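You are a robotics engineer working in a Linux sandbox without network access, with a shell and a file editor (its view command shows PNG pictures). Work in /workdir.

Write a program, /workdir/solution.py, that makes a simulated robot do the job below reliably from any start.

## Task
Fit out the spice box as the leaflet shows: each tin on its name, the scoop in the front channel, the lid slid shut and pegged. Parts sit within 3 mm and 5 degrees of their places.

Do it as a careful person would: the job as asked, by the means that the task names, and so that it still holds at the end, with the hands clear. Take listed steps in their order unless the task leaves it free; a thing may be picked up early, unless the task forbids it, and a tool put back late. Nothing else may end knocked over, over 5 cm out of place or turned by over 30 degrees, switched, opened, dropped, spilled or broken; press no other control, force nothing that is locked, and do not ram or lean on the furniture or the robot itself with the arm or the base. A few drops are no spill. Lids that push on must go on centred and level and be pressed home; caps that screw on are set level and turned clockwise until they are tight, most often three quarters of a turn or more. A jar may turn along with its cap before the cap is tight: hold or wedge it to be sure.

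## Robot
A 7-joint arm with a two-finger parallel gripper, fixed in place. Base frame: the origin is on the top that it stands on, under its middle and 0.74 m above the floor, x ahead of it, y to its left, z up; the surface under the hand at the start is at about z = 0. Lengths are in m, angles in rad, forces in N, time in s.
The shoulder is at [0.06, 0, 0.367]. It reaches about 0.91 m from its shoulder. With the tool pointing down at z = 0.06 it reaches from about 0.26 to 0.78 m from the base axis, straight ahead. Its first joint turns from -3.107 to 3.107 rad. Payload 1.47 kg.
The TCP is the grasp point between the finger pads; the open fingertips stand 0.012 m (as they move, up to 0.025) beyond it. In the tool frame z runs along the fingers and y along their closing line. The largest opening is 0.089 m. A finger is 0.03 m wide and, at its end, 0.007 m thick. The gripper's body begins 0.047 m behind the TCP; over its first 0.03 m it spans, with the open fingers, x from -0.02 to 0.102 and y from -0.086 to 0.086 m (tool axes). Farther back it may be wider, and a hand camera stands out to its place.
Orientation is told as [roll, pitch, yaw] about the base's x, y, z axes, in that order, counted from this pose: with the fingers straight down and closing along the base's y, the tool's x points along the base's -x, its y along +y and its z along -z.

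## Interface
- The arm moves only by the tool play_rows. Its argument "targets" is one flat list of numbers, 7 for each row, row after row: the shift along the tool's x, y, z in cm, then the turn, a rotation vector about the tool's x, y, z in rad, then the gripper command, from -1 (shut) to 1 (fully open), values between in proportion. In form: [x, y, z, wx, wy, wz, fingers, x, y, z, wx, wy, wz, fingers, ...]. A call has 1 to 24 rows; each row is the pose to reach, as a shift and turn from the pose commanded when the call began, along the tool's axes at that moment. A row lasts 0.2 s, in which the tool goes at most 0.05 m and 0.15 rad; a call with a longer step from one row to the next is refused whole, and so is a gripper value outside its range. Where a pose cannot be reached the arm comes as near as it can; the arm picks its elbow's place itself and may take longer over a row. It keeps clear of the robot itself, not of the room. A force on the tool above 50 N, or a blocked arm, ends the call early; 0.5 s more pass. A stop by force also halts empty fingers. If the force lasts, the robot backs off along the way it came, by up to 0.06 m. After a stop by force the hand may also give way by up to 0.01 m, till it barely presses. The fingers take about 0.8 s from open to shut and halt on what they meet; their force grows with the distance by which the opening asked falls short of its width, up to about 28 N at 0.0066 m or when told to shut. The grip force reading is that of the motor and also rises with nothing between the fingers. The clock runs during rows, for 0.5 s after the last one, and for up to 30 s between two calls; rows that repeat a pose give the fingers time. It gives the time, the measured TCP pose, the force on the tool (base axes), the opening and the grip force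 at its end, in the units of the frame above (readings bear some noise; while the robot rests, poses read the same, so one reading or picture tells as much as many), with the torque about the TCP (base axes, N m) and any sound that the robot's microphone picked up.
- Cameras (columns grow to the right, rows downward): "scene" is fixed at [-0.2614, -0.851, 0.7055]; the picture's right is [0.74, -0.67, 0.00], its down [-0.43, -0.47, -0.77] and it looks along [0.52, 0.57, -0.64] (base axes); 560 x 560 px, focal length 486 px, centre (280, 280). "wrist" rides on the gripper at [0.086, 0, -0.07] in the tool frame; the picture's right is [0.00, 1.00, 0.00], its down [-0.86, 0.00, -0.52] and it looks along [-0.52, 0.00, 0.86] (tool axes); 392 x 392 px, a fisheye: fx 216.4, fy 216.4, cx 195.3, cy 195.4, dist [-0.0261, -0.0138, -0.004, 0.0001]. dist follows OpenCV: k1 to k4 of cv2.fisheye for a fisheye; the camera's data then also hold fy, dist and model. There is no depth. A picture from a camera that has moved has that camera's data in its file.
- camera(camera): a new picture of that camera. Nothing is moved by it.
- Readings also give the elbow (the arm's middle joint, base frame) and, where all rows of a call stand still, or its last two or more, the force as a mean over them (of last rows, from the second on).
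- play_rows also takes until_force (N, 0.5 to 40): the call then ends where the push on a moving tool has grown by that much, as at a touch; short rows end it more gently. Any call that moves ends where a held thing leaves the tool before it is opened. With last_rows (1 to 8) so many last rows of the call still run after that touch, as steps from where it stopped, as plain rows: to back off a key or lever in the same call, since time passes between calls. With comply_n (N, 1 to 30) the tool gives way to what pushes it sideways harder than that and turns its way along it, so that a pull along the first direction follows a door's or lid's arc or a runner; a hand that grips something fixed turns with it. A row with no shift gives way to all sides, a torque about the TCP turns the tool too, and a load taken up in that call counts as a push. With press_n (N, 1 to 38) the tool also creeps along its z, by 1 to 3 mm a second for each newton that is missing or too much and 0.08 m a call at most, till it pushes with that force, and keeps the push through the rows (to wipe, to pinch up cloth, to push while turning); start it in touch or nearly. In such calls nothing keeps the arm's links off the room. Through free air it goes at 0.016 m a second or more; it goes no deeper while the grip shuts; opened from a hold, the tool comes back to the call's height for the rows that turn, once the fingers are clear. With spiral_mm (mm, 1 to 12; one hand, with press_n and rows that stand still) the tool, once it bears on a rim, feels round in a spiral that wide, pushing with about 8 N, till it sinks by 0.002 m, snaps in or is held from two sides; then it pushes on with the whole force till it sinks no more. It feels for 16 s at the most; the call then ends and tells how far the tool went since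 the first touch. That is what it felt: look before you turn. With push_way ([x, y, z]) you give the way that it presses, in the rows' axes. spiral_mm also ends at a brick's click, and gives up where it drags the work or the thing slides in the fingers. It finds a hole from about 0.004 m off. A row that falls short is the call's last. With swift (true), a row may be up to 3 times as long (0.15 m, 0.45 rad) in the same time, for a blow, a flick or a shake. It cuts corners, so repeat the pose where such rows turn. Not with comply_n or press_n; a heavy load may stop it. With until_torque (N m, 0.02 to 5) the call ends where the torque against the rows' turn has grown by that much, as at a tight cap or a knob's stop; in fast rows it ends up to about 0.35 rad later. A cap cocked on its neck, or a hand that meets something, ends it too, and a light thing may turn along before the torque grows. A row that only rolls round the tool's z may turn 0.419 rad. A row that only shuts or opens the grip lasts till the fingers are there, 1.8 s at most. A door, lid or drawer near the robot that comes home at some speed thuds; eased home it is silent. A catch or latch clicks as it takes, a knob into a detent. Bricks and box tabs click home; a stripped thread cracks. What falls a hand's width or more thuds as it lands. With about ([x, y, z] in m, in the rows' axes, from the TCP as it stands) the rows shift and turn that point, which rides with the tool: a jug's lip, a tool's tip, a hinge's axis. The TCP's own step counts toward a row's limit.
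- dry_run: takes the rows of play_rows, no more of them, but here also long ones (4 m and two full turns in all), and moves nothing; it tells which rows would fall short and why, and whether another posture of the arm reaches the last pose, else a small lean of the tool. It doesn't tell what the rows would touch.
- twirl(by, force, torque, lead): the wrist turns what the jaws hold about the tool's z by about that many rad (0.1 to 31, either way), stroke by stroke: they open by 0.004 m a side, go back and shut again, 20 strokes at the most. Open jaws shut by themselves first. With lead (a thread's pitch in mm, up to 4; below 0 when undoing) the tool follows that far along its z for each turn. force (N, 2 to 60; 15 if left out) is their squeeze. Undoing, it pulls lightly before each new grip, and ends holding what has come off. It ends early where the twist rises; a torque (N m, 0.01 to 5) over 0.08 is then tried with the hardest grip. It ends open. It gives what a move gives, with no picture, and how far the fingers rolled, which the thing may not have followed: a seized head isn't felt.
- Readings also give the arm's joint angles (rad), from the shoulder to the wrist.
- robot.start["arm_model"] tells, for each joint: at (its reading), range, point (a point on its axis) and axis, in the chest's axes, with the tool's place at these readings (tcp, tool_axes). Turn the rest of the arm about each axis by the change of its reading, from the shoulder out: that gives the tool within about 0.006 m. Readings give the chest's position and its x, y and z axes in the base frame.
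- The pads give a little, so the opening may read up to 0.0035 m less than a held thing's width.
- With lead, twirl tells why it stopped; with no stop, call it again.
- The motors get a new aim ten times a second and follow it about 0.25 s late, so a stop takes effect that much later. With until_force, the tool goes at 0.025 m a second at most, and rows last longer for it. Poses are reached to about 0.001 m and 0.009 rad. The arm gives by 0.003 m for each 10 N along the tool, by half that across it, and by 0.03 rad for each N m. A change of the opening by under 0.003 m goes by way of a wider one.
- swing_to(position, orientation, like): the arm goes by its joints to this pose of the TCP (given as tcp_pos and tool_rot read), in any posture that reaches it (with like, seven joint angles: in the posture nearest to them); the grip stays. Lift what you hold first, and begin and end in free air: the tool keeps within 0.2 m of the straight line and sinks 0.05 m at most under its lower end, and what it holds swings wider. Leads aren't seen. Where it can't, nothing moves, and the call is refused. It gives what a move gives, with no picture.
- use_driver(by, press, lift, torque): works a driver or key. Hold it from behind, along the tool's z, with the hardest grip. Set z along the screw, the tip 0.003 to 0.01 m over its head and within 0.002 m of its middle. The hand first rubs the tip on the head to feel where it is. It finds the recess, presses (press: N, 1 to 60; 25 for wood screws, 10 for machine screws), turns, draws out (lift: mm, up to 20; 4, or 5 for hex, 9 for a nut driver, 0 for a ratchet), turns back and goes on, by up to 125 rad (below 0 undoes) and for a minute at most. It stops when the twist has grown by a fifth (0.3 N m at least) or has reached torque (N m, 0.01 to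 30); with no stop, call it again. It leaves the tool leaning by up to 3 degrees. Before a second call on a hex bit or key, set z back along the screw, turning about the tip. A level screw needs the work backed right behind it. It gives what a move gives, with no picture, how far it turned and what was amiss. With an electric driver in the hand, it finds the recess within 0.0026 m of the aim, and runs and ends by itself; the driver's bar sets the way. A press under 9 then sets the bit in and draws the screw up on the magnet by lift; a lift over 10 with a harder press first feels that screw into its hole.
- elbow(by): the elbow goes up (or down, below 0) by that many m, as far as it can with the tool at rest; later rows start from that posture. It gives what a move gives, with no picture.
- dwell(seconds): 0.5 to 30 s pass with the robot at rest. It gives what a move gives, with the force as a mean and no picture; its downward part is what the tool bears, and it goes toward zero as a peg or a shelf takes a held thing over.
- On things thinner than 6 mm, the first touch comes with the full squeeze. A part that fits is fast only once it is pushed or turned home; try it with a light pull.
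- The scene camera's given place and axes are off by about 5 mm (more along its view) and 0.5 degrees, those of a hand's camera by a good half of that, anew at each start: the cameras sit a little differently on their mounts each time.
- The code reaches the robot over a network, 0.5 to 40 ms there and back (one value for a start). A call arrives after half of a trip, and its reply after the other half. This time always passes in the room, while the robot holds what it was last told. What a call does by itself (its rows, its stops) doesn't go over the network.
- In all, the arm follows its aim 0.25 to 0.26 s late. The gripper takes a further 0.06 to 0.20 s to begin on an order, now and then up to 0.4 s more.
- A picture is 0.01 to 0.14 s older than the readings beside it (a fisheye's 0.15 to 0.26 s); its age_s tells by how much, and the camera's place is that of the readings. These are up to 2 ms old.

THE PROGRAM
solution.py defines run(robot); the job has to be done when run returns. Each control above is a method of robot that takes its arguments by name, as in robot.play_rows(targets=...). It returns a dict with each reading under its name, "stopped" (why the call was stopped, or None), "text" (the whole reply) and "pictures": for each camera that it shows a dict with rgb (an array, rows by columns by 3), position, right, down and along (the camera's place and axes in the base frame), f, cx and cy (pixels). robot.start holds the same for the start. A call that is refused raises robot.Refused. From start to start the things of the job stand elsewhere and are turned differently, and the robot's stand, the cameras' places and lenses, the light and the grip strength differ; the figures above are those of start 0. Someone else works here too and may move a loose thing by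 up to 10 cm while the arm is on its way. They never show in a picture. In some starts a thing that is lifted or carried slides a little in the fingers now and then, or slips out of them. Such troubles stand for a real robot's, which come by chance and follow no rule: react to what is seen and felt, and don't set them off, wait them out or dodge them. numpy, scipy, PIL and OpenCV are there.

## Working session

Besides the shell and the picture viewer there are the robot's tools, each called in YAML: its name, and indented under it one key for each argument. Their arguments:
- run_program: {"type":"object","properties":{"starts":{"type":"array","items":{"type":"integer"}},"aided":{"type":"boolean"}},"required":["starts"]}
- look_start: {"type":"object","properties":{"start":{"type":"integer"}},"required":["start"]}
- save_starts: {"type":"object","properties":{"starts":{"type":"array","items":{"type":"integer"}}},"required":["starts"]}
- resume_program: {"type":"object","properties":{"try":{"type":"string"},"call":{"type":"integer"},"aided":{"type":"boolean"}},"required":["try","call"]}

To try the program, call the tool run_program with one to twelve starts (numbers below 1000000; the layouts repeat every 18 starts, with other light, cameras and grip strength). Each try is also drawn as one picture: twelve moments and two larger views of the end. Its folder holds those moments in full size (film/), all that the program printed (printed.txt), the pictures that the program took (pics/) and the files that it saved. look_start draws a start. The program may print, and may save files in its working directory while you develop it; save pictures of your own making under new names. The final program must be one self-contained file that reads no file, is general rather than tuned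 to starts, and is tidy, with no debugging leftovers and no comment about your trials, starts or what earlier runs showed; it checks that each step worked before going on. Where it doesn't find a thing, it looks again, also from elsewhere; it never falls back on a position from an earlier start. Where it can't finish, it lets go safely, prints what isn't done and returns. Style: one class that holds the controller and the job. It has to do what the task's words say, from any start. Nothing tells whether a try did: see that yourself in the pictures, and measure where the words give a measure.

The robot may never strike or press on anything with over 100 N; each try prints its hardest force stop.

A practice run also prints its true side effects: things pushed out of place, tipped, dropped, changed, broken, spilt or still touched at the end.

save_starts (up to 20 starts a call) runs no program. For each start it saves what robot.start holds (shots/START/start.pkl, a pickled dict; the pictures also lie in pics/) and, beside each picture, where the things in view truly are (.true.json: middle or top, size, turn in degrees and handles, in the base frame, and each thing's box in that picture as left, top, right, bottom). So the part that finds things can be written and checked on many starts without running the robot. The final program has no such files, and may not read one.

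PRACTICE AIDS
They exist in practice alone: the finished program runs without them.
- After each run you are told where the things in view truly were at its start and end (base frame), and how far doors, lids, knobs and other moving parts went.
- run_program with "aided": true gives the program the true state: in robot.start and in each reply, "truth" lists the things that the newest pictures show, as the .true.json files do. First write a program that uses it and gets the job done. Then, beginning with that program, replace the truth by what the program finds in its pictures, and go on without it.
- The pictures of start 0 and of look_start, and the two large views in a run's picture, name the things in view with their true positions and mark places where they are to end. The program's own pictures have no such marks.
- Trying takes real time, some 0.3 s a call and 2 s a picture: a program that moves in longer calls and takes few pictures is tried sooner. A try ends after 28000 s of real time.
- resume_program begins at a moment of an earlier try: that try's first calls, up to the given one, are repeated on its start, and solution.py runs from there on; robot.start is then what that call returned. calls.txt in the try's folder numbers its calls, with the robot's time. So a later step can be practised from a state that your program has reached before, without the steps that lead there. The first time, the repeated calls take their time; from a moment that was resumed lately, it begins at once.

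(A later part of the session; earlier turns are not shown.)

View /workdir/v/a.png

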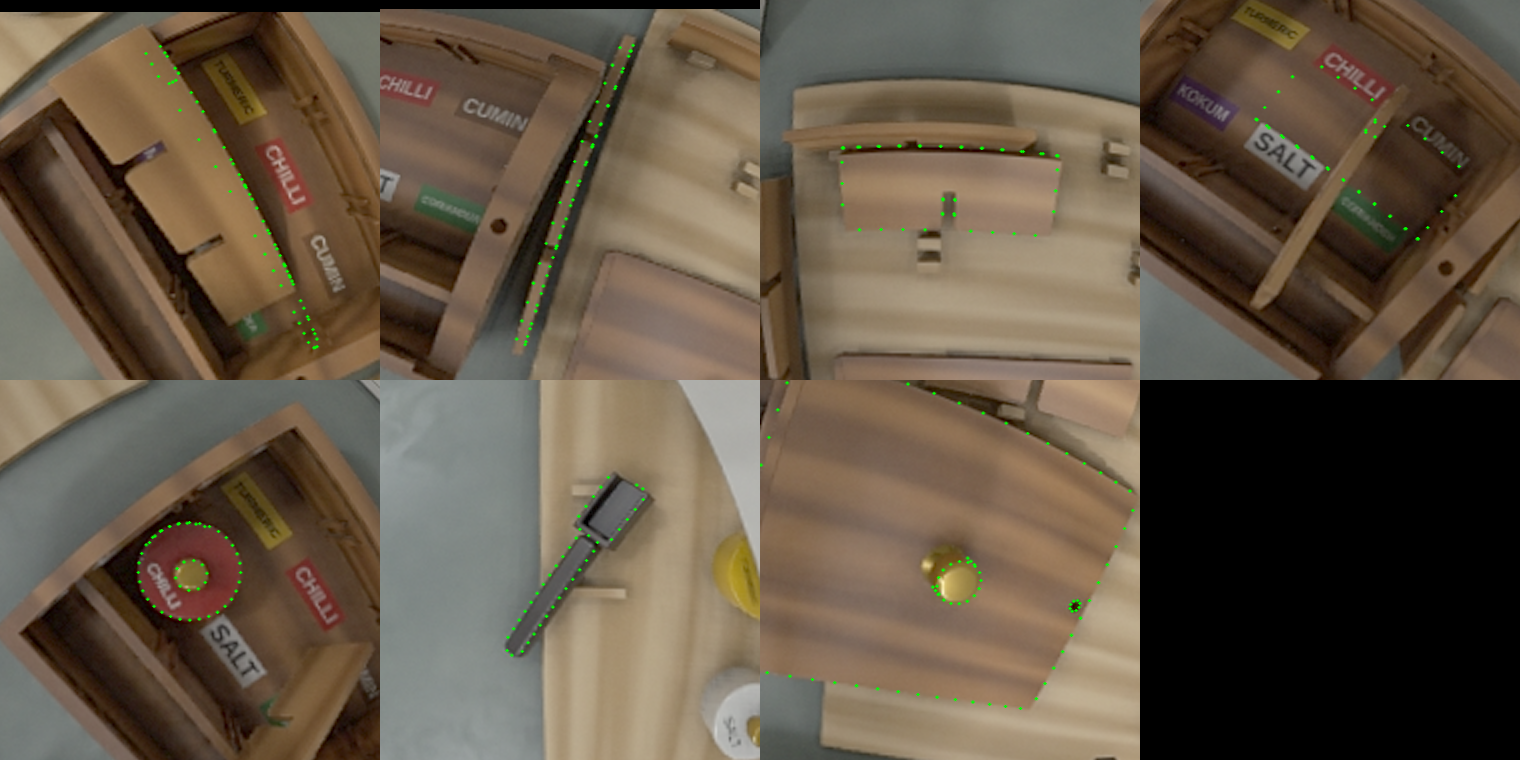

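```bash
cd /workdir; wc -l src/*.py dev/*.py; cat build.sh; cat src/geom.py
```

```text
   148 src/arm.py
   207 src/find.py
   242 src/geom.py
   453 src/job.py
    83 src/m0.py
   222 src/see.py
    36 dev/ba0.py
    58 dev/base.py
    31 dev/c1.py
  1280 dev/core.py
    64 dev/devrun.py
     5 dev/ds.py
    16 dev/e1.py
    26 dev/e2.py
    24 dev/e3.py
    47 dev/e4.py
    19 dev/e5.py
    23 dev/e6.py
    52 dev/e7.py
    29 dev/exp1.py
    41 dev/exp2.py
    23 dev/g1.py
    15 dev/g2.py
    62 dev/geo.py
     8 dev/h1.py
    20 dev/i1.py
    16 dev/kin.py
    25 dev/lay.py
    20 dev/lg.py
    11 dev/o1.py
    14 dev/o2.py
    20 dev/o3.py
    20 dev/off.py
    42 dev/s1.py
  1114 dev/sol_013.py
    11 dev/t1.py
    21 dev/t2.py
    41 dev/t3.py
    14 dev/t4.py
    46 dev/vis.py
  4649 total
#!/bin/bash
cd /workdir
{ cat src/geom.py; printf '\n\nclass Job:\n    """The robot'"'"'s controller and the job that it does."""\n\n'; cat src/arm.py; echo; cat src/see.py; echo; cat src/find.py; echo; cat src/job.py; } > dev/core.py
{ cat dev/core.py dev/devrun.py; echo "$1"; } > solution.py
python -m py_compile solution.py
"""Fit out the spice box: dividers, tins, scoop, sliding lid and peg."""
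from types import SimpleNamespace

import cv2
import numpy as np
from scipy.ndimage import gaussian_filter1d
from scipy.spatial.transform import Rotation

MM = 1e-3
DEG = np.pi / 180

# The hand's frame is the tool's, turned so that it matches the base frame when
# the fingers point down: z runs up the fingers, y along their closing line, and
# the camera stands out along -x.
FLIP = np.array([-1.0, 1.0, -1.0])
AXIS = np.array([0.06, 0.0])
OPEN = 0.0889
PLATE = (np.array([-0.14, -0.125, 0.07]), np.array([0.14, 0.225, 0.10]))

# Materials as log(R/G), log(G/B) and log brightness against the gripper's white body.
PAINTS = {
    'table': (-0.07, 0.035, -0.45), 'board': (0.19, 0.40, -0.1), 'wood': (0.36, 0.31, -0.5),
    'brass': (0.26, 0.82, -0.4), 'white': (0.02, 0.0, 0.2), 'black': (0.06, 0.0, -1.0),
    'red': (0.88, 0.10, -0.7), 'yellow': (0.24, 1.25, -0.3), 'purple': (0.40, -0.48, -0.6),
    'green': (-0.44, 0.48, -0.6)}
# Tins by cell, in the leaflet's order: the back row, then the front row.
TINS = {'turmeric': 'yellow', 'chilli': 'red', 'cumin': 'wood',
        'kokum': 'purple', 'salt': 'white', 'coriander': 'green'}
CELLS = [(-3.5 + 57 * i, 17.1 + 28.5 * j) for j in (1, -1) for i in (-1, 0, 1)]


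def frame(p=(0, 0, 0), yaw=0.0, pitch=0.0, roll=0.0):
    T = np.eye(4)
    T[:3, :3] = Rotation.from_euler('xyz', [roll, pitch, yaw]).as_matrix()
    T[:3, 3] = p
    return T


def mm(x=0.0, y=0.0, z=0.0, yaw=0.0, pitch=0.0, roll=0.0):
    """A frame given in millimetres and degrees."""
    return frame((x * MM, y * MM, z * MM), yaw * DEG, pitch * DEG, roll * DEG)


def twist(x):
    T = np.eye(4)
    T[:3, :3] = Rotation.from_rotvec(x[3:]).as_matrix()
    T[:3, 3] = x[:3]
    return T


def inv(T):
    return np.linalg.inv(T)


def apply(T, points):
    return points @ T[:3, :3].T + T[:3, 3]


def angles(T):
    """Yaw, pitch and roll."""
    return Rotation.from_matrix(T[:3, :3]).as_euler('xyz')[::-1]


def turn_of(T):
    return np.arccos(np.clip((np.trace(T[:3, :3]) - 1) / 2, -1, 1))


def tilt_of(T):
    return np.arccos(np.clip(T[2, 2], -1, 1))


def wrap(angle):
    return (angle + np.pi) % (2 * np.pi) - np.pi


def bearing(p):
    return np.arctan2(p[..., 1] - AXIS[1], p[..., 0] - AXIS[0])


def radius(p):
    return np.hypot(p[..., 0] - AXIS[0], p[..., 1] - AXIS[1])


def lattice(xs, ys, zs):
    return np.array([(x, y, z) for x in xs for y in ys for z in zs], float)


def ring(r, z, n, x=0.0, y=0.0):
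    a = np.arange(n) * 2 * np.pi / n
    return np.stack([x + r * np.cos(a), y + r * np.sin(a), np.full(n, z, float)], 1)


def outline(x0, x1, y0, y1, z):
    """The four sides of a level rectangle, without its corners."""
    return ([((x0 + 2, y, z), (x1 - 2, y, z)) for y in (y0, y1)]
            + [((x, y0 + 2, z), (x, y1 - 2, z)) for x in (x0, x1)])


def shape(lines=(), circles=(), blocks=(), drums=(), inside=(), outside=(), step=10.0, period=360):
    """A thing's model from measures in mm, about the middle of its underside.

    Lines and circles (r, z, x) are its edges; blocks (low, high) and upright drums
    (r, z0, z1) are its body; inside and outside list (points, paints) that should and
    should not be seen there. It looks the same after a turn by period degrees.
    """
    mid, half = [], []
    for a, b in np.array(lines, float):
        n = max(1, round(np.linalg.norm(b - a) / step))
        mid += [a + (b - a) * (k + 0.5) / n for k in range(n)]
        half += [(b - a) / (2 * n)] * n
    for r, z, x in circles:
        rim = ring(r, 0, int(np.clip(r * 1.6, 8, 32)))
        mid += list(rim + (x, 0, z))
        half += list(np.cross((0, 0, 1), rim) * 2.5 / len(rim))
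    spots = [(np.array(points, float) * MM, paints.split(), sign)
             for sign, group in ((1, inside), (-1, outside)) for points, paints in group]
    hull = MM * np.vstack([[(0, 0, 0)], mid, *(lattice(*zip(low, high)) for low, high in blocks),
                           *(ring(r, z, 16) for r, *ends in drums for z in ends)])
    return SimpleNamespace(mid=np.array(mid) * MM, half=np.array(half) * MM, spots=spots, period=period * DEG,
                           blocks=np.array(blocks, float) * MM, drums=np.array(drums, float) * MM,
                           hull=hull, middle=(hull.min(0) + hull.max(0)) / 2)


def box_shape(empty):
    lines = outline(-95.5, 95.5, -80.5, 80.5, 69)[:3] + outline(-86.6, 77, -71.6, 71.6, 69)[:3]
    lines += [((x, -68, 58.1), (x, 68, 58.1)) for x in (79.5, 95.5)]
    lines += [((-80, y, 54.2), (75, y, 54.2)) for y in (-37.5, -43.4)]
    inside = [(lattice((-70, -25, 25, 70), (-76, 76), (69,)), 'wood'),
              (lattice((-91, 88), (-55, -20, 20, 55), (58,)), 'wood')]
    if empty:
        for (x, y), paint in zip(CELLS, TINS.values()):
            if paint != 'wood':
                lines += outline(x - 21, x + 21, y - 8, y + 8, 10.7)
                inside.append((lattice((x - 15, x, x + 15), (y - 4, y + 4), (11,)), paint + ' brass' * (paint == 'yellow')))
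    walls = [((-95, 72, 0), (95, 80, 68.5)), ((-95, -80, 0), (95, -72, 68.5)), ((-95, -80, 0), (-87, 80, 68.5)),
             ((80, -80, 0), (95, 80, 57.5)), ((-87, -43, 0), (80, -38, 53.5)), ((-95, -80, 0), (95, 80, 9.5))]
    return shape(lines, [(3.5, 58.1, 87.5)], walls, inside=inside, step=12)


def divider_shape(length, notches, mouth):
    """A divider whose notches run from its middle height to the edge at height mouth."""
    end, back = length / 2, 44 - mouth
    cuts = np.r_[-end, [n + d for n in notches for d in (-3, 3)], end].reshape(-1, 2)
    lines = [((x, y - 0.6, 44), (x, y + 0.6, 44)) for x in (-end, end) for y in (-0.9, 0, 0.9)]
    for y in (-2.4, 2.4):
        lines += [((a + 3, y, mouth), (b - 3, y, mouth)) for a, b in cuts] + [((3 - end, y, back), (end - 3, y, back))]
        lines += [((x, y, 8), (x, y, 42)) for x in (-end, end)]
        lines += [((x, y, 22 + (mouth - 22) * 0.1), (x, y, 22 + (mouth - 22) * 0.8)) for x in cuts.ravel()[1:-1]]
    halves = [sorted((22, z + 0.3 - z / 73)) for z in (mouth, back)]
    blocks = [((a + 0.3, -2.1, z0), (b - 0.3, 2.1, z1)) for (z0, z1), spans in zip(halves, (cuts, [(-end, end)])) for a, b in spans]
    along = np.linspace(-end + 6, end - 6, 6)
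    return shape(lines, blocks=blocks, period=180, inside=[(lattice(along, (0,), (6, 22, 40)), 'wood')],
                 outside=[(lattice((-end - 9, end + 9), (0,), (10, 25, 40)), 'wood'),
                          (np.r_[lattice(along[1:-1], (-22, 22), (30,)), lattice(along[1:-1], (0,), (-9, 53))], 'wood')])


def tin_shape(paint):
    paints = paint + ' brass' * (paint == 'yellow')
    return shape(circles=[(23.3, 29.6, 0), (23.3, 0.4, 0), (6.6, 45.7, 0)], drums=[(23.4, 0.6, 29.5), (6.9, 34, 45.6)], period=0,
                 inside=[(np.r_[ring(17, 24, 10), ring(17, 7, 5)], paints), (ring(3, 43, 4), 'brass yellow')],
                 outside=[(np.r_[ring(33, 20, 12), ring(18, -9, 6), ring(18, 39, 6)], paints)])


SHAPES = {
    'empty box': box_shape(True),
    'box': box_shape(False),
    'long divider': divider_shape(164.6, (-28.5, 28.5), 44),
    'short divider': divider_shape(108, (0,), 0),
    'scoop': shape([((-52, y, 9.5), (18, y, 9.5)) for y in (-6, 6)] + outline(20, 55, -11, 11, 11.7)[:3]
                   + [((x, y, z), (x, y + 4, z)) for x, z in ((-55, 9.5), (55, 1.5)) for y in (-4, 0)], step=6,
                   blocks=[((-54.5, -5.5, 0.5), (20, 5.5, 9)), ((20.5, -10.5, 0), (54, 10.5, 1))],
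                   inside=[(lattice(range(-48, 20, 12), (0,), (7,)), 'black'), (lattice((26, 37, 49), (-7, 7), (7,)), 'black')],
                   outside=[(lattice(range(-48, 10, 14), (-14, 14), (7,)), 'black'), (lattice((-64, 64), (0,), (7,)), 'black'),
                            (lattice((28, 46), (-20, 20), (7,)), 'black')]),
    'lid': shape(outline(-90, 93.7, -75, 75, 5)[:2] + [((93.7, -72, 5), (93.7, 72, 5)), ((-93.7, -68, 3), (-93.7, 68, 3))],
                 [(10.1, 26.7, 0), (3.5, 5, 85.2)], [((-90, -74.5, 0), (93.3, 74.5, 4.6))], [(10.4, 14, 26.6)], step=12, period=180,
                 inside=[(lattice((-82, -40, 40, 76), (-64, -30, 30, 64), (5,)), 'wood'), (ring(5, 26, 5), 'brass yellow')],
                 outside=[(np.r_[lattice((-60, 0, 60), (-83, 83), (5,)), lattice((-102, 102), (-50, 0, 50), (5,))], 'wood')]),
    'peg': shape(circles=[(6.45, 35.6, 0), (6.5, 18.3, 0), (2.2, 0.6, 0)], drums=[(7, 19, 35), (3, 2, 18)], period=0,
                 inside=[(np.r_[ring(3, 33, 4), ring(3, 24, 4)], 'brass yellow')], outside=[(ring(17, 30, 8), 'brass yellow')]),
    'block': shape(outline(-15, 15, -15, 15, 19), [(3.5, 19, 0)], [((-15, -15, 0), (15, 15, 18.6))], step=6, period=90,
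                   inside=[(ring(10, 19, 8), 'board')], outside=[(ring(1, 19, 3), 'board table')]),
    'leaflet': shape([((-200, -96, 1), (200, -96, 1))], step=25,
                     blocks=[((-214, -96 + 0.725 * z, z), (214, 100, z + 27)) for z in range(0, 265, 27)],
                     inside=[([(x, -96 + 0.725 * z, z) for x in (-200, 200) for z in (10, 60, 110, 160)], 'white'),
                             (lattice(range(-180, 181, 40), (-89,), (10,)), 'white'),
                             (lattice(range(-180, 181, 40), (-110,), (1,)), 'table board')],
                     outside=[([(x, -96 + 0.725 * z, z) for x in (-222, 222) for z in (10, 60)], 'white')]),
    **{name: tin_shape(paint) for name, paint in TINS.items()}}

SOLID_BOX = shape([((0, 0, 0), (1, 0, 0))], blocks=[((-95.5, -80.5, 0), (95.5, 80.5, 69))])

# Per kind of part: the opening to come down with, the width held and the opening that lets go.
JAWS = {'long divider': (0.022, 0.0048, 0.012), 'short divider': (0.022, 0.0048, 0.012),
        'scoop': (0.026, 0.012, 0.0152), 'lid': (0.040, 0.021, 0.036), 'peg': (0.026, 0.014, 0.024),
        **dict.fromkeys(TINS, (0.030, 0.014, 0.019))}
# The job's steps: each part and its place in the box's frame.
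STEPS = [('long divider', mm(-3.5, 17.1, 10)), ('short divider', mm(-32, 17.1, 10, 90)), ('short divider', mm(25, 17.1, 10, 90)),
         *[(name, mm(x, y, 10)) for name, (x, y) in zip(TINS, CELLS)],
         ('scoop', mm(-3.5, -57.5, 38)), ('lid', mm(2.3, 0, 58.1)), ('peg', mm(87.5, 0, 45.1))]
RUN_UP = 0.176


KINDS = {'long divider': 'divider', 'short divider': 'divider', 'scoop': 'scoop', 'lid': 'lid', 'peg': 'peg', **dict.fromkeys(TINS, 'tin')}
# (pitch, roll) in degrees: the ways that each kind rests on a flat top, and others in which it may lean on something.
RESTS = {'divider': [(0, 0), (0, 90), (90, 0), (-90, 0)], 'tin': [(0, 0), (90, 0), (136, 0)], 'lid': [(0, 0)],
         'scoop': [(0, 0), (0, 90), (0, -90), (0, 180)], 'peg': [(0, 0), (90, 0), (180, 0)]}
LEANS = {'divider': [(p, r) for p in (0, -16, 16, -35, 35) for r in (0, 30, 60, 90) if p or r % 90],
         'tin': [(25, 0), (55, 0)], 'lid': [(12, 0), (28, 0), (0, 12), (0, 28)],
         'scoop': [(p, r) for p in (0, -22, 22) for r in (0, -50, 50, 180) if p or r % 180], 'peg': [(30, 0), (60, 0)]}


def laid(name, pitch, roll, z=0.0):
    """A part's pose at some angles in degrees, with its middle over the origin and its lowest point at z mm."""
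    T = mm(pitch=pitch, roll=roll)
    T[:3, 3] = (*-apply(T, SHAPES[name].middle)[:2], z * MM - apply(T, SHAPES[name].hull)[:, 2].min())
    return T


def plate_gap(points):
    """How far the nearest of these points is from the robot's plate, seen from above."""
    over = np.maximum(PLATE[0][:2] - points[..., :2], points[..., :2] - PLATE[1][:2])
    return (np.linalg.norm(np.maximum(over, 0), axis=-1) + np.minimum(over.max(-1), 0)).min(-1)


def finger_reach(opening):
    """How far the fingertips stand beyond the TCP, in mm; they move on an arc."""
    return np.sqrt(55 ** 2 - max(opening / 2 / MM - 9, 0) ** 2) - 30


def hand_points(opening):
    """Points all over the fingers, the gripper's body and the camera, in the hand's frame."""
    w, tip, across = opening / 2 / MM, -finger_reach(opening), np.linspace(-15, 15, 7)
    return MM * np.vstack([
        lattice(across, (-w - 7, -w, w, w + 7), (tip, tip + 5)),
        lattice(across, (-w - 14.5, -w - 7, -w, w, w + 7, w + 14.5), tip + np.arange(9, 42, 8)),
        lattice((-15, 15), (-w - 38, -w - 20, w + 20, w + 38), (33, 47)),
        lattice((-30, 0, 30), (-55, 0, 55), (50, 80, 120, 160, 220)), lattice((-102, -70, -45), (-22, 0, 22), (50, 70, 90))])


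class Trouble(Exception):
    """A step did not go as planned."""
```

```bash
cd /workdir; cat src/arm.py; cat src/see.py
```

```text
    def __init__(self, robot):
        self.robot = robot
        self.state = robot.start
        self.opening = OPEN
        self.mount = np.eye(4)      # correction of the wrist camera's given frame
        self.box = None
        self.leaflet = []           # (model, pose), once seen
        self.fitted = []            # (model, pose in the box's frame)
        self.boards = []
        self.overview = []
        self.emptied = []           # spots that were cleared after the overview was taken
        self.held = None            # name of the part in the fingers
        self.gripped = None         # its pose in the hand's frame, as taken
        self.carried = None         # the same as last measured
        self.ceiling = 0.0          # least height to travel at, while a part stands on end
        self.last_seen = None       # where the part of this step left the fingers

    # --------------------------------------------------------------------- arm

    @property
    def hand(self):
        return frame(self.state['tcp_pos'], *self.state['tool_rot'][::-1])

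    def rows(self, poses):
        back, out, turn = inv(self.hand), [], np.zeros(3)
        for T in poses:
            step = back @ T
            short = Rotation.from_matrix(step[:3, :3]).as_rotvec()
            long = short * (1 - 2 * np.pi / max(np.linalg.norm(short), 1e-6))
            turn = min(short, long, key=lambda w: np.linalg.norm(w - turn)) if short.any() else short
            out += [*(100 * FLIP * step[:3, 3]), *(FLIP * turn), 2 * self.opening / OPEN - 1]
        return [float(v) for v in out]

    def play(self, poses, **options):
        """Run the poses as rows; False if the call was stopped."""
        self.state = self.robot.play_rows(targets=self.rows(poses), **options)
        if self.held and self.state['width'] < 0.5 * JAWS[self.held][1]:
            name, self.held, self.last_seen = self.held, None, self.hand[:3, 3] * (1, 1, 0)
            raise Trouble(f'the {name} slipped out of the fingers')
        return not self.state['stopped']

    def route(self, goals, height=None, step=0.04, turn=0.12):
        """Poses along the way to each goal: round the robot's column, with the wrist turning the way it is free to.

        With a height, the hand rises to it before it goes across.
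        """
        def numbers(T, near):
            yaw, pitch, roll = angles(T)
            return np.r_[T[:3, 3], near + wrap(yaw - bearing(T[:3, 3]) - near), pitch, roll]

        here, poses = numbers(self.hand, np.pi - self.state['joint angles'][6]), []
        for T in goals:
            goal = numbers(T, np.pi)
            if abs(wrap(goal[3] - here[3])) < 0.1:
                goal = numbers(T, here[3])
            stops = [goal]
            if height and (np.hypot(*(goal - here)[:2]) > 0.02 or np.abs(goal - here)[3:].max() > 0.2):
                stops = [np.r_[q[:2], max(q[2], height), q[3:]] for q in (here, goal)] + stops
            for stop in stops:
                leg = np.linspace(here, stop, 61)
                if np.hypot(*(stop - here)[:2]) > 0.1:
                    least = np.minimum(np.linspace(radius(here), radius(stop), 61) + 0.1 * np.sin(np.linspace(0, np.pi, 61)), 0.25)
                    leg[:, :2] = AXIS + (leg[:, :2] - AXIS) * np.maximum(1, least / radius(leg))[:, None]
                leg[:, 3] += bearing(leg)
                gaps = np.diff(leg, axis=0)
                cost = np.r_[0, np.cumsum(np.maximum(np.linalg.norm(gaps[:, :3], axis=1) / step, np.abs(gaps[:, 3:]).sum(1) / turn))]
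                for at in np.linspace(0, cost[-1], int(np.ceil(cost[-1] - 1e-6)) + 1)[1:]:
                    q = [np.interp(at, cost, column) for column in leg.T]
                    poses.append(frame(q[:3], *q[3:]))
                here = stop
        return poses or [goals[-1]]

    def go(self, goal, height=None, step=0.04, rest=0, **options):
        """Move to a pose; False if something stopped the hand on the way."""
        poses = self.route([goal], height, min(step, 0.028) if self.held else step, 0.09 if self.held else 0.12)
        poses += poses[-1:] * rest
        while poses:
            n = len(poses) if len(poses) <= 24 else 20
            if not self.play(poses[:n], **options):
                return False
            poses = poses[n:]
        return True

    def move(self, goal, height=None, **options):
        if not self.go(goal, height, **options) or np.linalg.norm((self.hand - goal)[:3, 3]) > 0.02:
            raise Trouble(f"the arm did not get to {np.round(goal[:3, 3], 3)}: {self.state['stopped']}")

    def travel(self, goal, height=0.135):
        """A longer move above everything on the table and clear of the leaflet, which ends with the elbow up."""
        height = max(height, self.ceiling)
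        while height < 0.33 and any(self.collides(T, self.opening, self.leaflet, 0.02, self.load())
                                    for T in self.route([goal], height, 0.02) if T[2, 3] > height - 0.001):
            height += 0.025
        self.move(goal, height)
        side = np.cross([*(goal[:2, 3] - AXIS) / radius(goal[:3, 3]), 0], self.state['elbow'] - np.r_[AXIS, 0])[2]
        if abs(side) > 0.09 and radius(goal[:3, 3]) > 0.23 and tilt_of(goal) < 0.5:
            self.state = self.robot.elbow(by=0.3)
        if np.linalg.norm((self.hand - goal)[:3, 3]) > 0.002:
            self.move(goal)

    def load(self):
        """Points of the held part in the hand's frame."""
        return apply(self.carried, SHAPES[self.held].hull) if self.held else np.zeros((0, 3))

    def settle(self, goal, within=0.4 * MM):
        """Creep up on a pose until the readings agree with it."""
        for _ in range(7):
            self.move(goal, step=0.015, rest=2)
            miss = (self.hand - goal)[:3, 3]
            if np.abs(miss[:2]).max() < within and abs(miss[2]) < 2 * within and turn_of(inv(goal) @ self.hand) < 0.009:
                break

    def touch(self, goal, force, step=0.003):
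        """Go slowly toward a pose; True if the hand met something."""
        met = not self.go(goal, step=step, until_force=force)
        self.play([self.hand] * 2)
        return met

    def fingers(self, opening):
        self.opening = opening
        self.play([self.hand])
        self.play([self.hand] * 2)

    def reachable(self, goals, height=None):
        poses = self.route(goals, height, 0.15, 0.7)
        return len(poses) <= 24 and 'every row is in reach' in self.robot.dry_run(targets=self.rows(poses))['text']

    @staticmethod
    def strain(T):
        """How awkward a pose is for the arm: 0 is easy, and from 10 on it is not worth asking for."""
        p, up = T[:3, 3], T[:3, 2]
        out = np.r_[(p[:2] - AXIS) / radius(p), 0]
        out -= up * (out @ up)
        span = np.linalg.norm(p + 0.247 * up - 0.076 * out / np.linalg.norm(out) - (*AXIS, 0.367))
        wrist = abs(wrap(angles(T)[0] - bearing(p) - np.pi)) / DEG
        return (np.interp(wrist, (90, 130, 152, 160), (0, 0.3, 2, 10))
                + np.interp(span, (0.06, 0.09, 0.15, 0.61, 0.645, 0.655), (10, 1.5, 0, 0, 1, 10)))

    @staticmethod
    def collides(T, opening, things, margin, load=np.zeros((0, 3))):
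        points = apply(T, np.vstack([hand_points(opening), load]))
        for model, pose in things:
            local = apply(inv(pose), points)
            if (any(((local > low - margin) & (local < high + margin)).all(1).any() for low, high in model.blocks)
                    or any(((np.hypot(*local[:, :2].T) < r + margin) & (np.abs(2 * local[:, 2] - z0 - z1) < z1 - z0 + 2 * margin)).any()
                           for r, z0, z1 in model.drums)):
                return True
        return False
    # ---------------------------------------------------------------- pictures

    def develop(self, picture, hand, width):
        """A picture with its camera's frame and a map for each paint."""
        rgb = picture['rgb'].astype(np.float32)
        log = np.log(cv2.GaussianBlur(rgb, (0, 0), 0.6) + 6)
        hue = np.stack([log[..., 0] - log[..., 1], log[..., 1] - log[..., 2], log.mean(2)], 2)
        hue -= np.median(hue[350:385, 120:270], axis=(0, 1))
        apart = (hue[:, :, None] - np.array(list(PAINTS.values()), np.float32)) / (0.06, 0.12, 0.45)
        label = (apart ** 2).sum(3).argmin(2)
        camera = np.eye(4)
        u, _, v = np.linalg.svd(np.array([picture['right'], picture['down'], picture['along']]).T)
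        camera[:3, :3], camera[:3, 3] = u @ v, picture['position']
        return SimpleNamespace(
            rgb=rgb, hue=hue, camera=camera, hand=hand, width=width, dist=picture['dist'],
            focal=np.array([picture['f'], picture.get('fy', picture['f'])]), centre=np.array([picture['cx'], picture['cy']]),
            paint={name: cv2.GaussianBlur((label == k).astype(np.float32), (0, 0), 0.6) for k, name in enumerate(PAINTS)})

    def eye(self, view):
        return (view.camera @ self.mount)[:3, 3]

    def project(self, view, points, mount=None):
        c = apply(inv(view.camera @ (self.mount if mount is None else mount)), points)
        r = np.hypot(c[..., 0], c[..., 1]) + 1e-9
        a = np.arctan2(r, c[..., 2])
        bent = a * np.polyval([*view.dist[::-1], 1], np.minimum(a, 1.3) ** 2)
        return view.centre + view.focal * c[..., :2] * (bent / r)[..., None]

    @staticmethod
    def sample(image, pixels, how=cv2.INTER_LINEAR):
        flat = pixels.reshape(len(pixels), -1, 2).astype(np.float32)
        values = cv2.remap(image, flat[..., 0], flat[..., 1], how)
        return values.reshape(pixels.shape[:-1] + image.shape[2:])

    @staticmethod
    def hidden(eye, points, blocks, drums=()):
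        """Which points lie behind the blocks or drums, as seen from the eye."""
        ray = points - eye
        ray[np.abs(ray) < 1e-9] = 1e-9
        out = np.zeros(points.shape[:-1], bool)
        for low, high in blocks:
            a, b = (low - eye) / ray, (high - eye) / ray
            enter, leave = np.minimum(a, b).max(-1), np.maximum(a, b).min(-1)
            out |= (enter < leave) & (leave > 0) & (enter < 0.996)
        for r, z0, z1 in drums:
            a, b = (z0 - eye[2]) / ray[..., 2], (z1 - eye[2]) / ray[..., 2]
            level = (ray[..., :2] ** 2).sum(-1)
            nearest = -(ray[..., :2] @ eye[:2]) / level
            chord = np.sqrt(np.maximum(nearest ** 2 - (eye[:2] @ eye[:2] - (0.96 * r) ** 2) / level, 0))
            enter, leave = np.maximum(np.minimum(a, b), nearest - chord), np.minimum(np.maximum(a, b), nearest + chord)
            out |= (enter < leave) & (leave > 0) & (enter < 0.996)
        return out

    def in_sight(self, view, points, others=()):
        """Which points are in the picture and not behind the hand, the robot's plate or the other things."""
        eye, pixels = self.eye(view), self.project(view, points)
        seen = (np.abs(pixels - 195.5).max(-1) < 190) & (np.linalg.norm(pixels - 195.5, axis=-1) < 208)
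        w = view.width / 2
        hand = [((-0.017, w + 0.0003, -0.03), (0.017, w + 0.012, 0.06)), ((-0.017, -w - 0.012, -0.03), (0.017, -w - 0.0003, 0.06)),
                ((-0.018, w + 0.003, -0.002), (0.018, w + 0.025, 0.06)), ((-0.018, -w - 0.025, -0.002), (0.018, -w - 0.003, 0.06)),
                ((-0.03, -0.09, 0.04), (0.03, 0.09, 0.2))]
        for T, blocks, drums in [(view.hand, np.array(hand), ()), (np.eye(4), [PLATE], ())] + [(T, s.blocks, s.drums) for s, T in others]:
            seen &= ~self.hidden(apply(inv(T), eye), apply(inv(T), points), blocks, drums)
        return seen

    def edges(self, model, eye):
        """Middles and half spans of the edge pieces that the thing turns to an eye, in its own frame."""
        mid, half = [model.mid], [model.half]
        for r, z0, z1 in model.drums:
            if np.hypot(*eye[:2]) > 1.2 * r + 0.3 * abs(eye[2] - z1):
                for side in (-1, 1):
                    a = np.arctan2(eye[1], eye[0]) + side * np.arccos(r / np.hypot(*eye[:2]))
                    mid.append(lattice([r * np.cos(a)], [r * np.sin(a)], np.linspace(z0, z1, 7)[1::2]))
                    half.append(np.tile((0, 0, (z1 - z0) / 7), (3, 1)))
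        mid, half = np.vstack(mid), np.vstack(half)
        free = ~self.hidden(eye, mid, model.blocks, model.drums)
        return mid[free], half[free]

    def beside(self, model, points, eye):
        """Those of the points that an eye sees clear of the thing's outline."""
        far = eye + 2 * (points - eye)
        return points[~self.hidden(eye, far, [(low - 0.002, high + 0.002) for low, high in model.blocks],
                                   [drum + (0.003, -0.002, 0.002) for drum in model.drums])]

    def trace(self, view, model, T, reach, others):
        """Look for the model's edges within reach pixels: points, pixels found, normals and weights."""
        mid, half = self.edges(model, apply(inv(T), self.eye(view)))
        span = apply(T, mid[:, None] + half[:, None] * np.linspace(-1, 1, 7)[:, None])
        line = self.project(view, span)
        along = line[:, -1] - line[:, 0]
        keep = self.in_sight(view, span[:, ::3], others).all(1) & (np.linalg.norm(along, axis=1) > 0.3)
        mid, line, along = mid[keep], line[keep], along[keep]
        if not len(mid):
            return mid, np.zeros((0, 2)), np.zeros((0, 2)), np.zeros(0)
        normal = along[:, ::-1] * (-1, 1) / np.linalg.norm(along, axis=1)[:, None]
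        s = np.arange(-reach - 1.75, reach + 1.76, 0.25)
        profile = self.sample(view.rgb, line[:, :, None] + normal[:, None, None] * s[:, None], cv2.INTER_CUBIC).mean(1)
        slope = 4 * np.linalg.norm(gaussian_filter1d(profile, 2.4, axis=1, order=1), axis=2)[:, 6:-6]
        before, at, after, s = slope[:, :-2], slope[:, 1:-1], slope[:, 2:], s[7:-7]
        merit = np.where((at >= before) & (at > after), np.sqrt(at) * np.exp(-0.5 * (s / reach) ** 2), 0)
        i, k = np.arange(len(mid)), merit.argmax(1)
        before, at, after = before[i, k], at[i, k], after[i, k]
        offset = s[k] + np.clip(0.125 * (before - after) / (before - 2 * at + after - 1e-9), -0.25, 0.25)
        weight = np.where(merit[i, k] > 0, np.clip((at - 1.5) / 6, 0, 1), 0)
        return mid, line[:, 3] + normal * offset[:, None], normal, weight

    def fit(self, model, T, views, play, others=(), pivot=None, reaches=(3, 2, 1.5), calibrate=False):
        """Move the model onto its edges; play gives the likely error in mm and degrees along the pivot's axes."""
        pivot = T if pivot is None else pivot
        scale = np.r_[np.array(play) * np.repeat([MM, DEG], 3), np.repeat([3 * MM, 0.3 * DEG], 3) * calibrate]
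        free = np.flatnonzero(scale)
        mount, x = self.mount, np.zeros(12)

        def placed(x):
            return pivot @ twist((x * scale)[:6]) @ inv(pivot) @ T, mount @ twist((x * scale)[6:])

        def misses(x):
            pose, camera = placed(x)
            return np.concatenate([((self.project(v, apply(pose, mid), camera) - found) * normal).sum(1)
                                   for v, (mid, found, normal, _) in zip(views, traces)])

        for reach in reaches:
            traces = [self.trace(v, model, placed(x)[0], reach, others) for v in views]
            weight = np.concatenate([t[3] for t in traces])
            slopes = np.stack([misses(x + 0.01 * np.eye(12)[k]) - misses(x) for k in free], 1) / 0.01
            for _ in range(6):
                miss = misses(x)
                w = weight / (1 + (miss / (0.25 * reach)) ** 2) / 0.6 ** 2
                x[free] -= np.linalg.solve(slopes.T @ (slopes * w[:, None]) + np.eye(len(free)), slopes.T @ (w * miss) + x[free])
            self.mount = placed(x)[1]
        return placed(x)[0]

    def support(self, model, T, views, others=()):
        """How well the pictures bear a pose out, by edges and by paints, each from 0 to 1."""
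        hits = []
        for view in views:
            mid, found, _, weight = self.trace(view, model, T, 1.5, others)
            hits += list(np.minimum(1, 2 * weight) * (np.linalg.norm(found - self.project(view, apply(T, mid)), axis=1) < 0.8))
        shares = []
        for points, paints, sign in model.spots:
            values = []
            for view in views:
                world = apply(T, points if sign > 0 else self.beside(model, points, apply(inv(T), self.eye(view))))
                if not len(world):
                    continue
                shown = sum(self.sample(view.paint[p], self.project(view, world)) for p in paints)
                values += list(shown[self.in_sight(view, world, others)])
            shares.append(np.mean(values) if values else 0.5)
        return (np.mean(hits), self.blend(model, shares)) if len(hits) >= 6 else (0.0, 0.0)

    @staticmethod
    def blend(model, shares):
        """One mark for the shares of each group of spots that show their paint."""
        inside = [0.05 + share for share, (_, _, sign) in zip(shares, model.spots) if sign > 0]
        outside = [1 - 0.8 * share for share, (_, _, sign) in zip(shares, model.spots) if sign < 0]
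        return np.prod(inside, axis=0) ** (1 / len(inside)) * np.prod(outside, axis=0)

    def scan(self, model, rest, views, centre, reach, cell, others=(), most=3):
        """The likeliest poses within reach of a centre, for a thing that rests as given but for its yaw."""
        zenith = apply(inv(rest), rest[:3, 3] + (1e-4, 0, 5.0))
        mid, half = self.edges(model, zenith)
        mid, half = apply(rest, mid), half @ rest[:3, :3].T
        level = np.abs(half[:, 2]) < 0.85 * np.linalg.norm(half, axis=1)
        mid, half = mid[level], half[level]
        probes = [(p, 'edge', 0, np.exp(-2j * (np.arctan2(h[1], h[0]) + np.pi / 2)) / len(mid)) for p, h in zip(mid, half)]
        for group, (points, paints, sign) in enumerate(model.spots, 1):
            points = points if sign > 0 else self.beside(model, points, zenith)
            probes += [(p, tuple(paints), group, 1 / len(points)) for p in apply(rest, points)]
        places = np.array([probe[0] for probe in probes])
        layers = np.round(places[:, 2] / cell).astype(int)
        size = np.hypot(*places[:, :2].T).max()
        n, pad = int(reach / cell), int(size / cell) + 2
        ticks = np.arange(-n - pad, n + pad + 1) * cell
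        ground = np.stack(np.meshgrid(centre[0] + ticks, centre[1] + ticks, [0.0]), -1)[:, :, 0]
        fields = {}
        for z in set(layers):
            plane = ground + (0, 0, z * cell)
            kinds = {probe[1] for probe, layer in zip(probes, layers) if layer == z}
            total, count = dict.fromkeys(kinds, 0), 0.25
            for view in views:
                pixels = self.project(view, plane)
                seen = self.in_sight(view, plane[::3, ::3], others).astype(np.float32)
                seen = cv2.erode(cv2.resize(seen, plane.shape[:2]), np.ones((2, 2)))
                seen *= ((self.eye(view)[2] - z * cell) / np.linalg.norm(plane - self.eye(view), axis=2)).astype(np.float32) ** 2
                count = count + seen
                for kind in kinds:
                    if kind == 'edge':
                        flat = cv2.GaussianBlur(self.sample(view.rgb, pixels), (0, 0), 0.7)
                        gx, gy = cv2.Sobel(flat, -1, 1, 0) / 8, cv2.Sobel(flat, -1, 0, 1) / 8
                        value = ((gx + 1j * gy) ** 2).sum(2) / ((gx ** 2 + gy ** 2).sum(2) + 8.0 ** 2)
                    else:
                        value = self.sample(sum(view.paint[p] for p in kind), pixels)
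                    total[kind] = total[kind] + seen * value
            fields.update({(z, kind): total[kind] / count for kind in kinds})
        period = model.period if tilt_of(rest) < 0.1 else 2 * np.pi
        best, best_yaw = np.full((2 * n + 1,) * 2, -1, np.float32), np.zeros((2 * n + 1,) * 2, np.float32)
        for yaw in np.linspace(0, period, max(1, round(period * size / cell / 1.5)), endpoint=False):
            sums = np.zeros((len(model.spots) + 1, *best.shape), np.float32)
            corners = pad + np.round(apply(frame(yaw=yaw), places)[:, :2] / cell).astype(int)
            for (col, row), z, (_, kind, group, share) in zip(corners, layers, probes):
                patch = fields[z, kind][row:row + len(best), col:col + len(best)]
                sums[group] += patch * np.float32(share) if group else (patch * np.complex64(share * np.exp(-2j * yaw))).real
            score = (0.25 + sums[0]) * self.blend(model, sums[1:])
            best_yaw[score > best] = yaw
            best = np.maximum(best, score)
        found = []
        for _ in range(most):
            row, col = np.unravel_index(best.argmax(), best.shape)
            found.append((float(best[row, col]), frame(ground[pad + row, pad + col], best_yaw[row, col]) @ rest))
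            cv2.circle(best, (int(col), int(row)), int(np.clip(0.5 * size, 0.01, 0.03) / cell), -1, -1)
        return found

    def shade(self, views, points):
        """The mean log brightness at some points."""
        values = [self.sample(v.hue, self.project(v, points))[self.in_sight(v, points), 2] for v in views]
        return np.mean(np.concatenate(values)) if sum(map(len, values)) else np.nan

    def hole_last(self, T, views):
        """A lid's pose turned so that its x runs toward the end with the peg hole."""
        def dip(pose):
            return self.shade(views, apply(pose, MM * ring(1, 4, 4, 85))) - self.shade(views, apply(pose, MM * lattice([85], (-8, 8), [5])))
        return min(T, T @ mm(yaw=180), key=lambda pose: np.nan_to_num(dip(pose), nan=-0.25))
```

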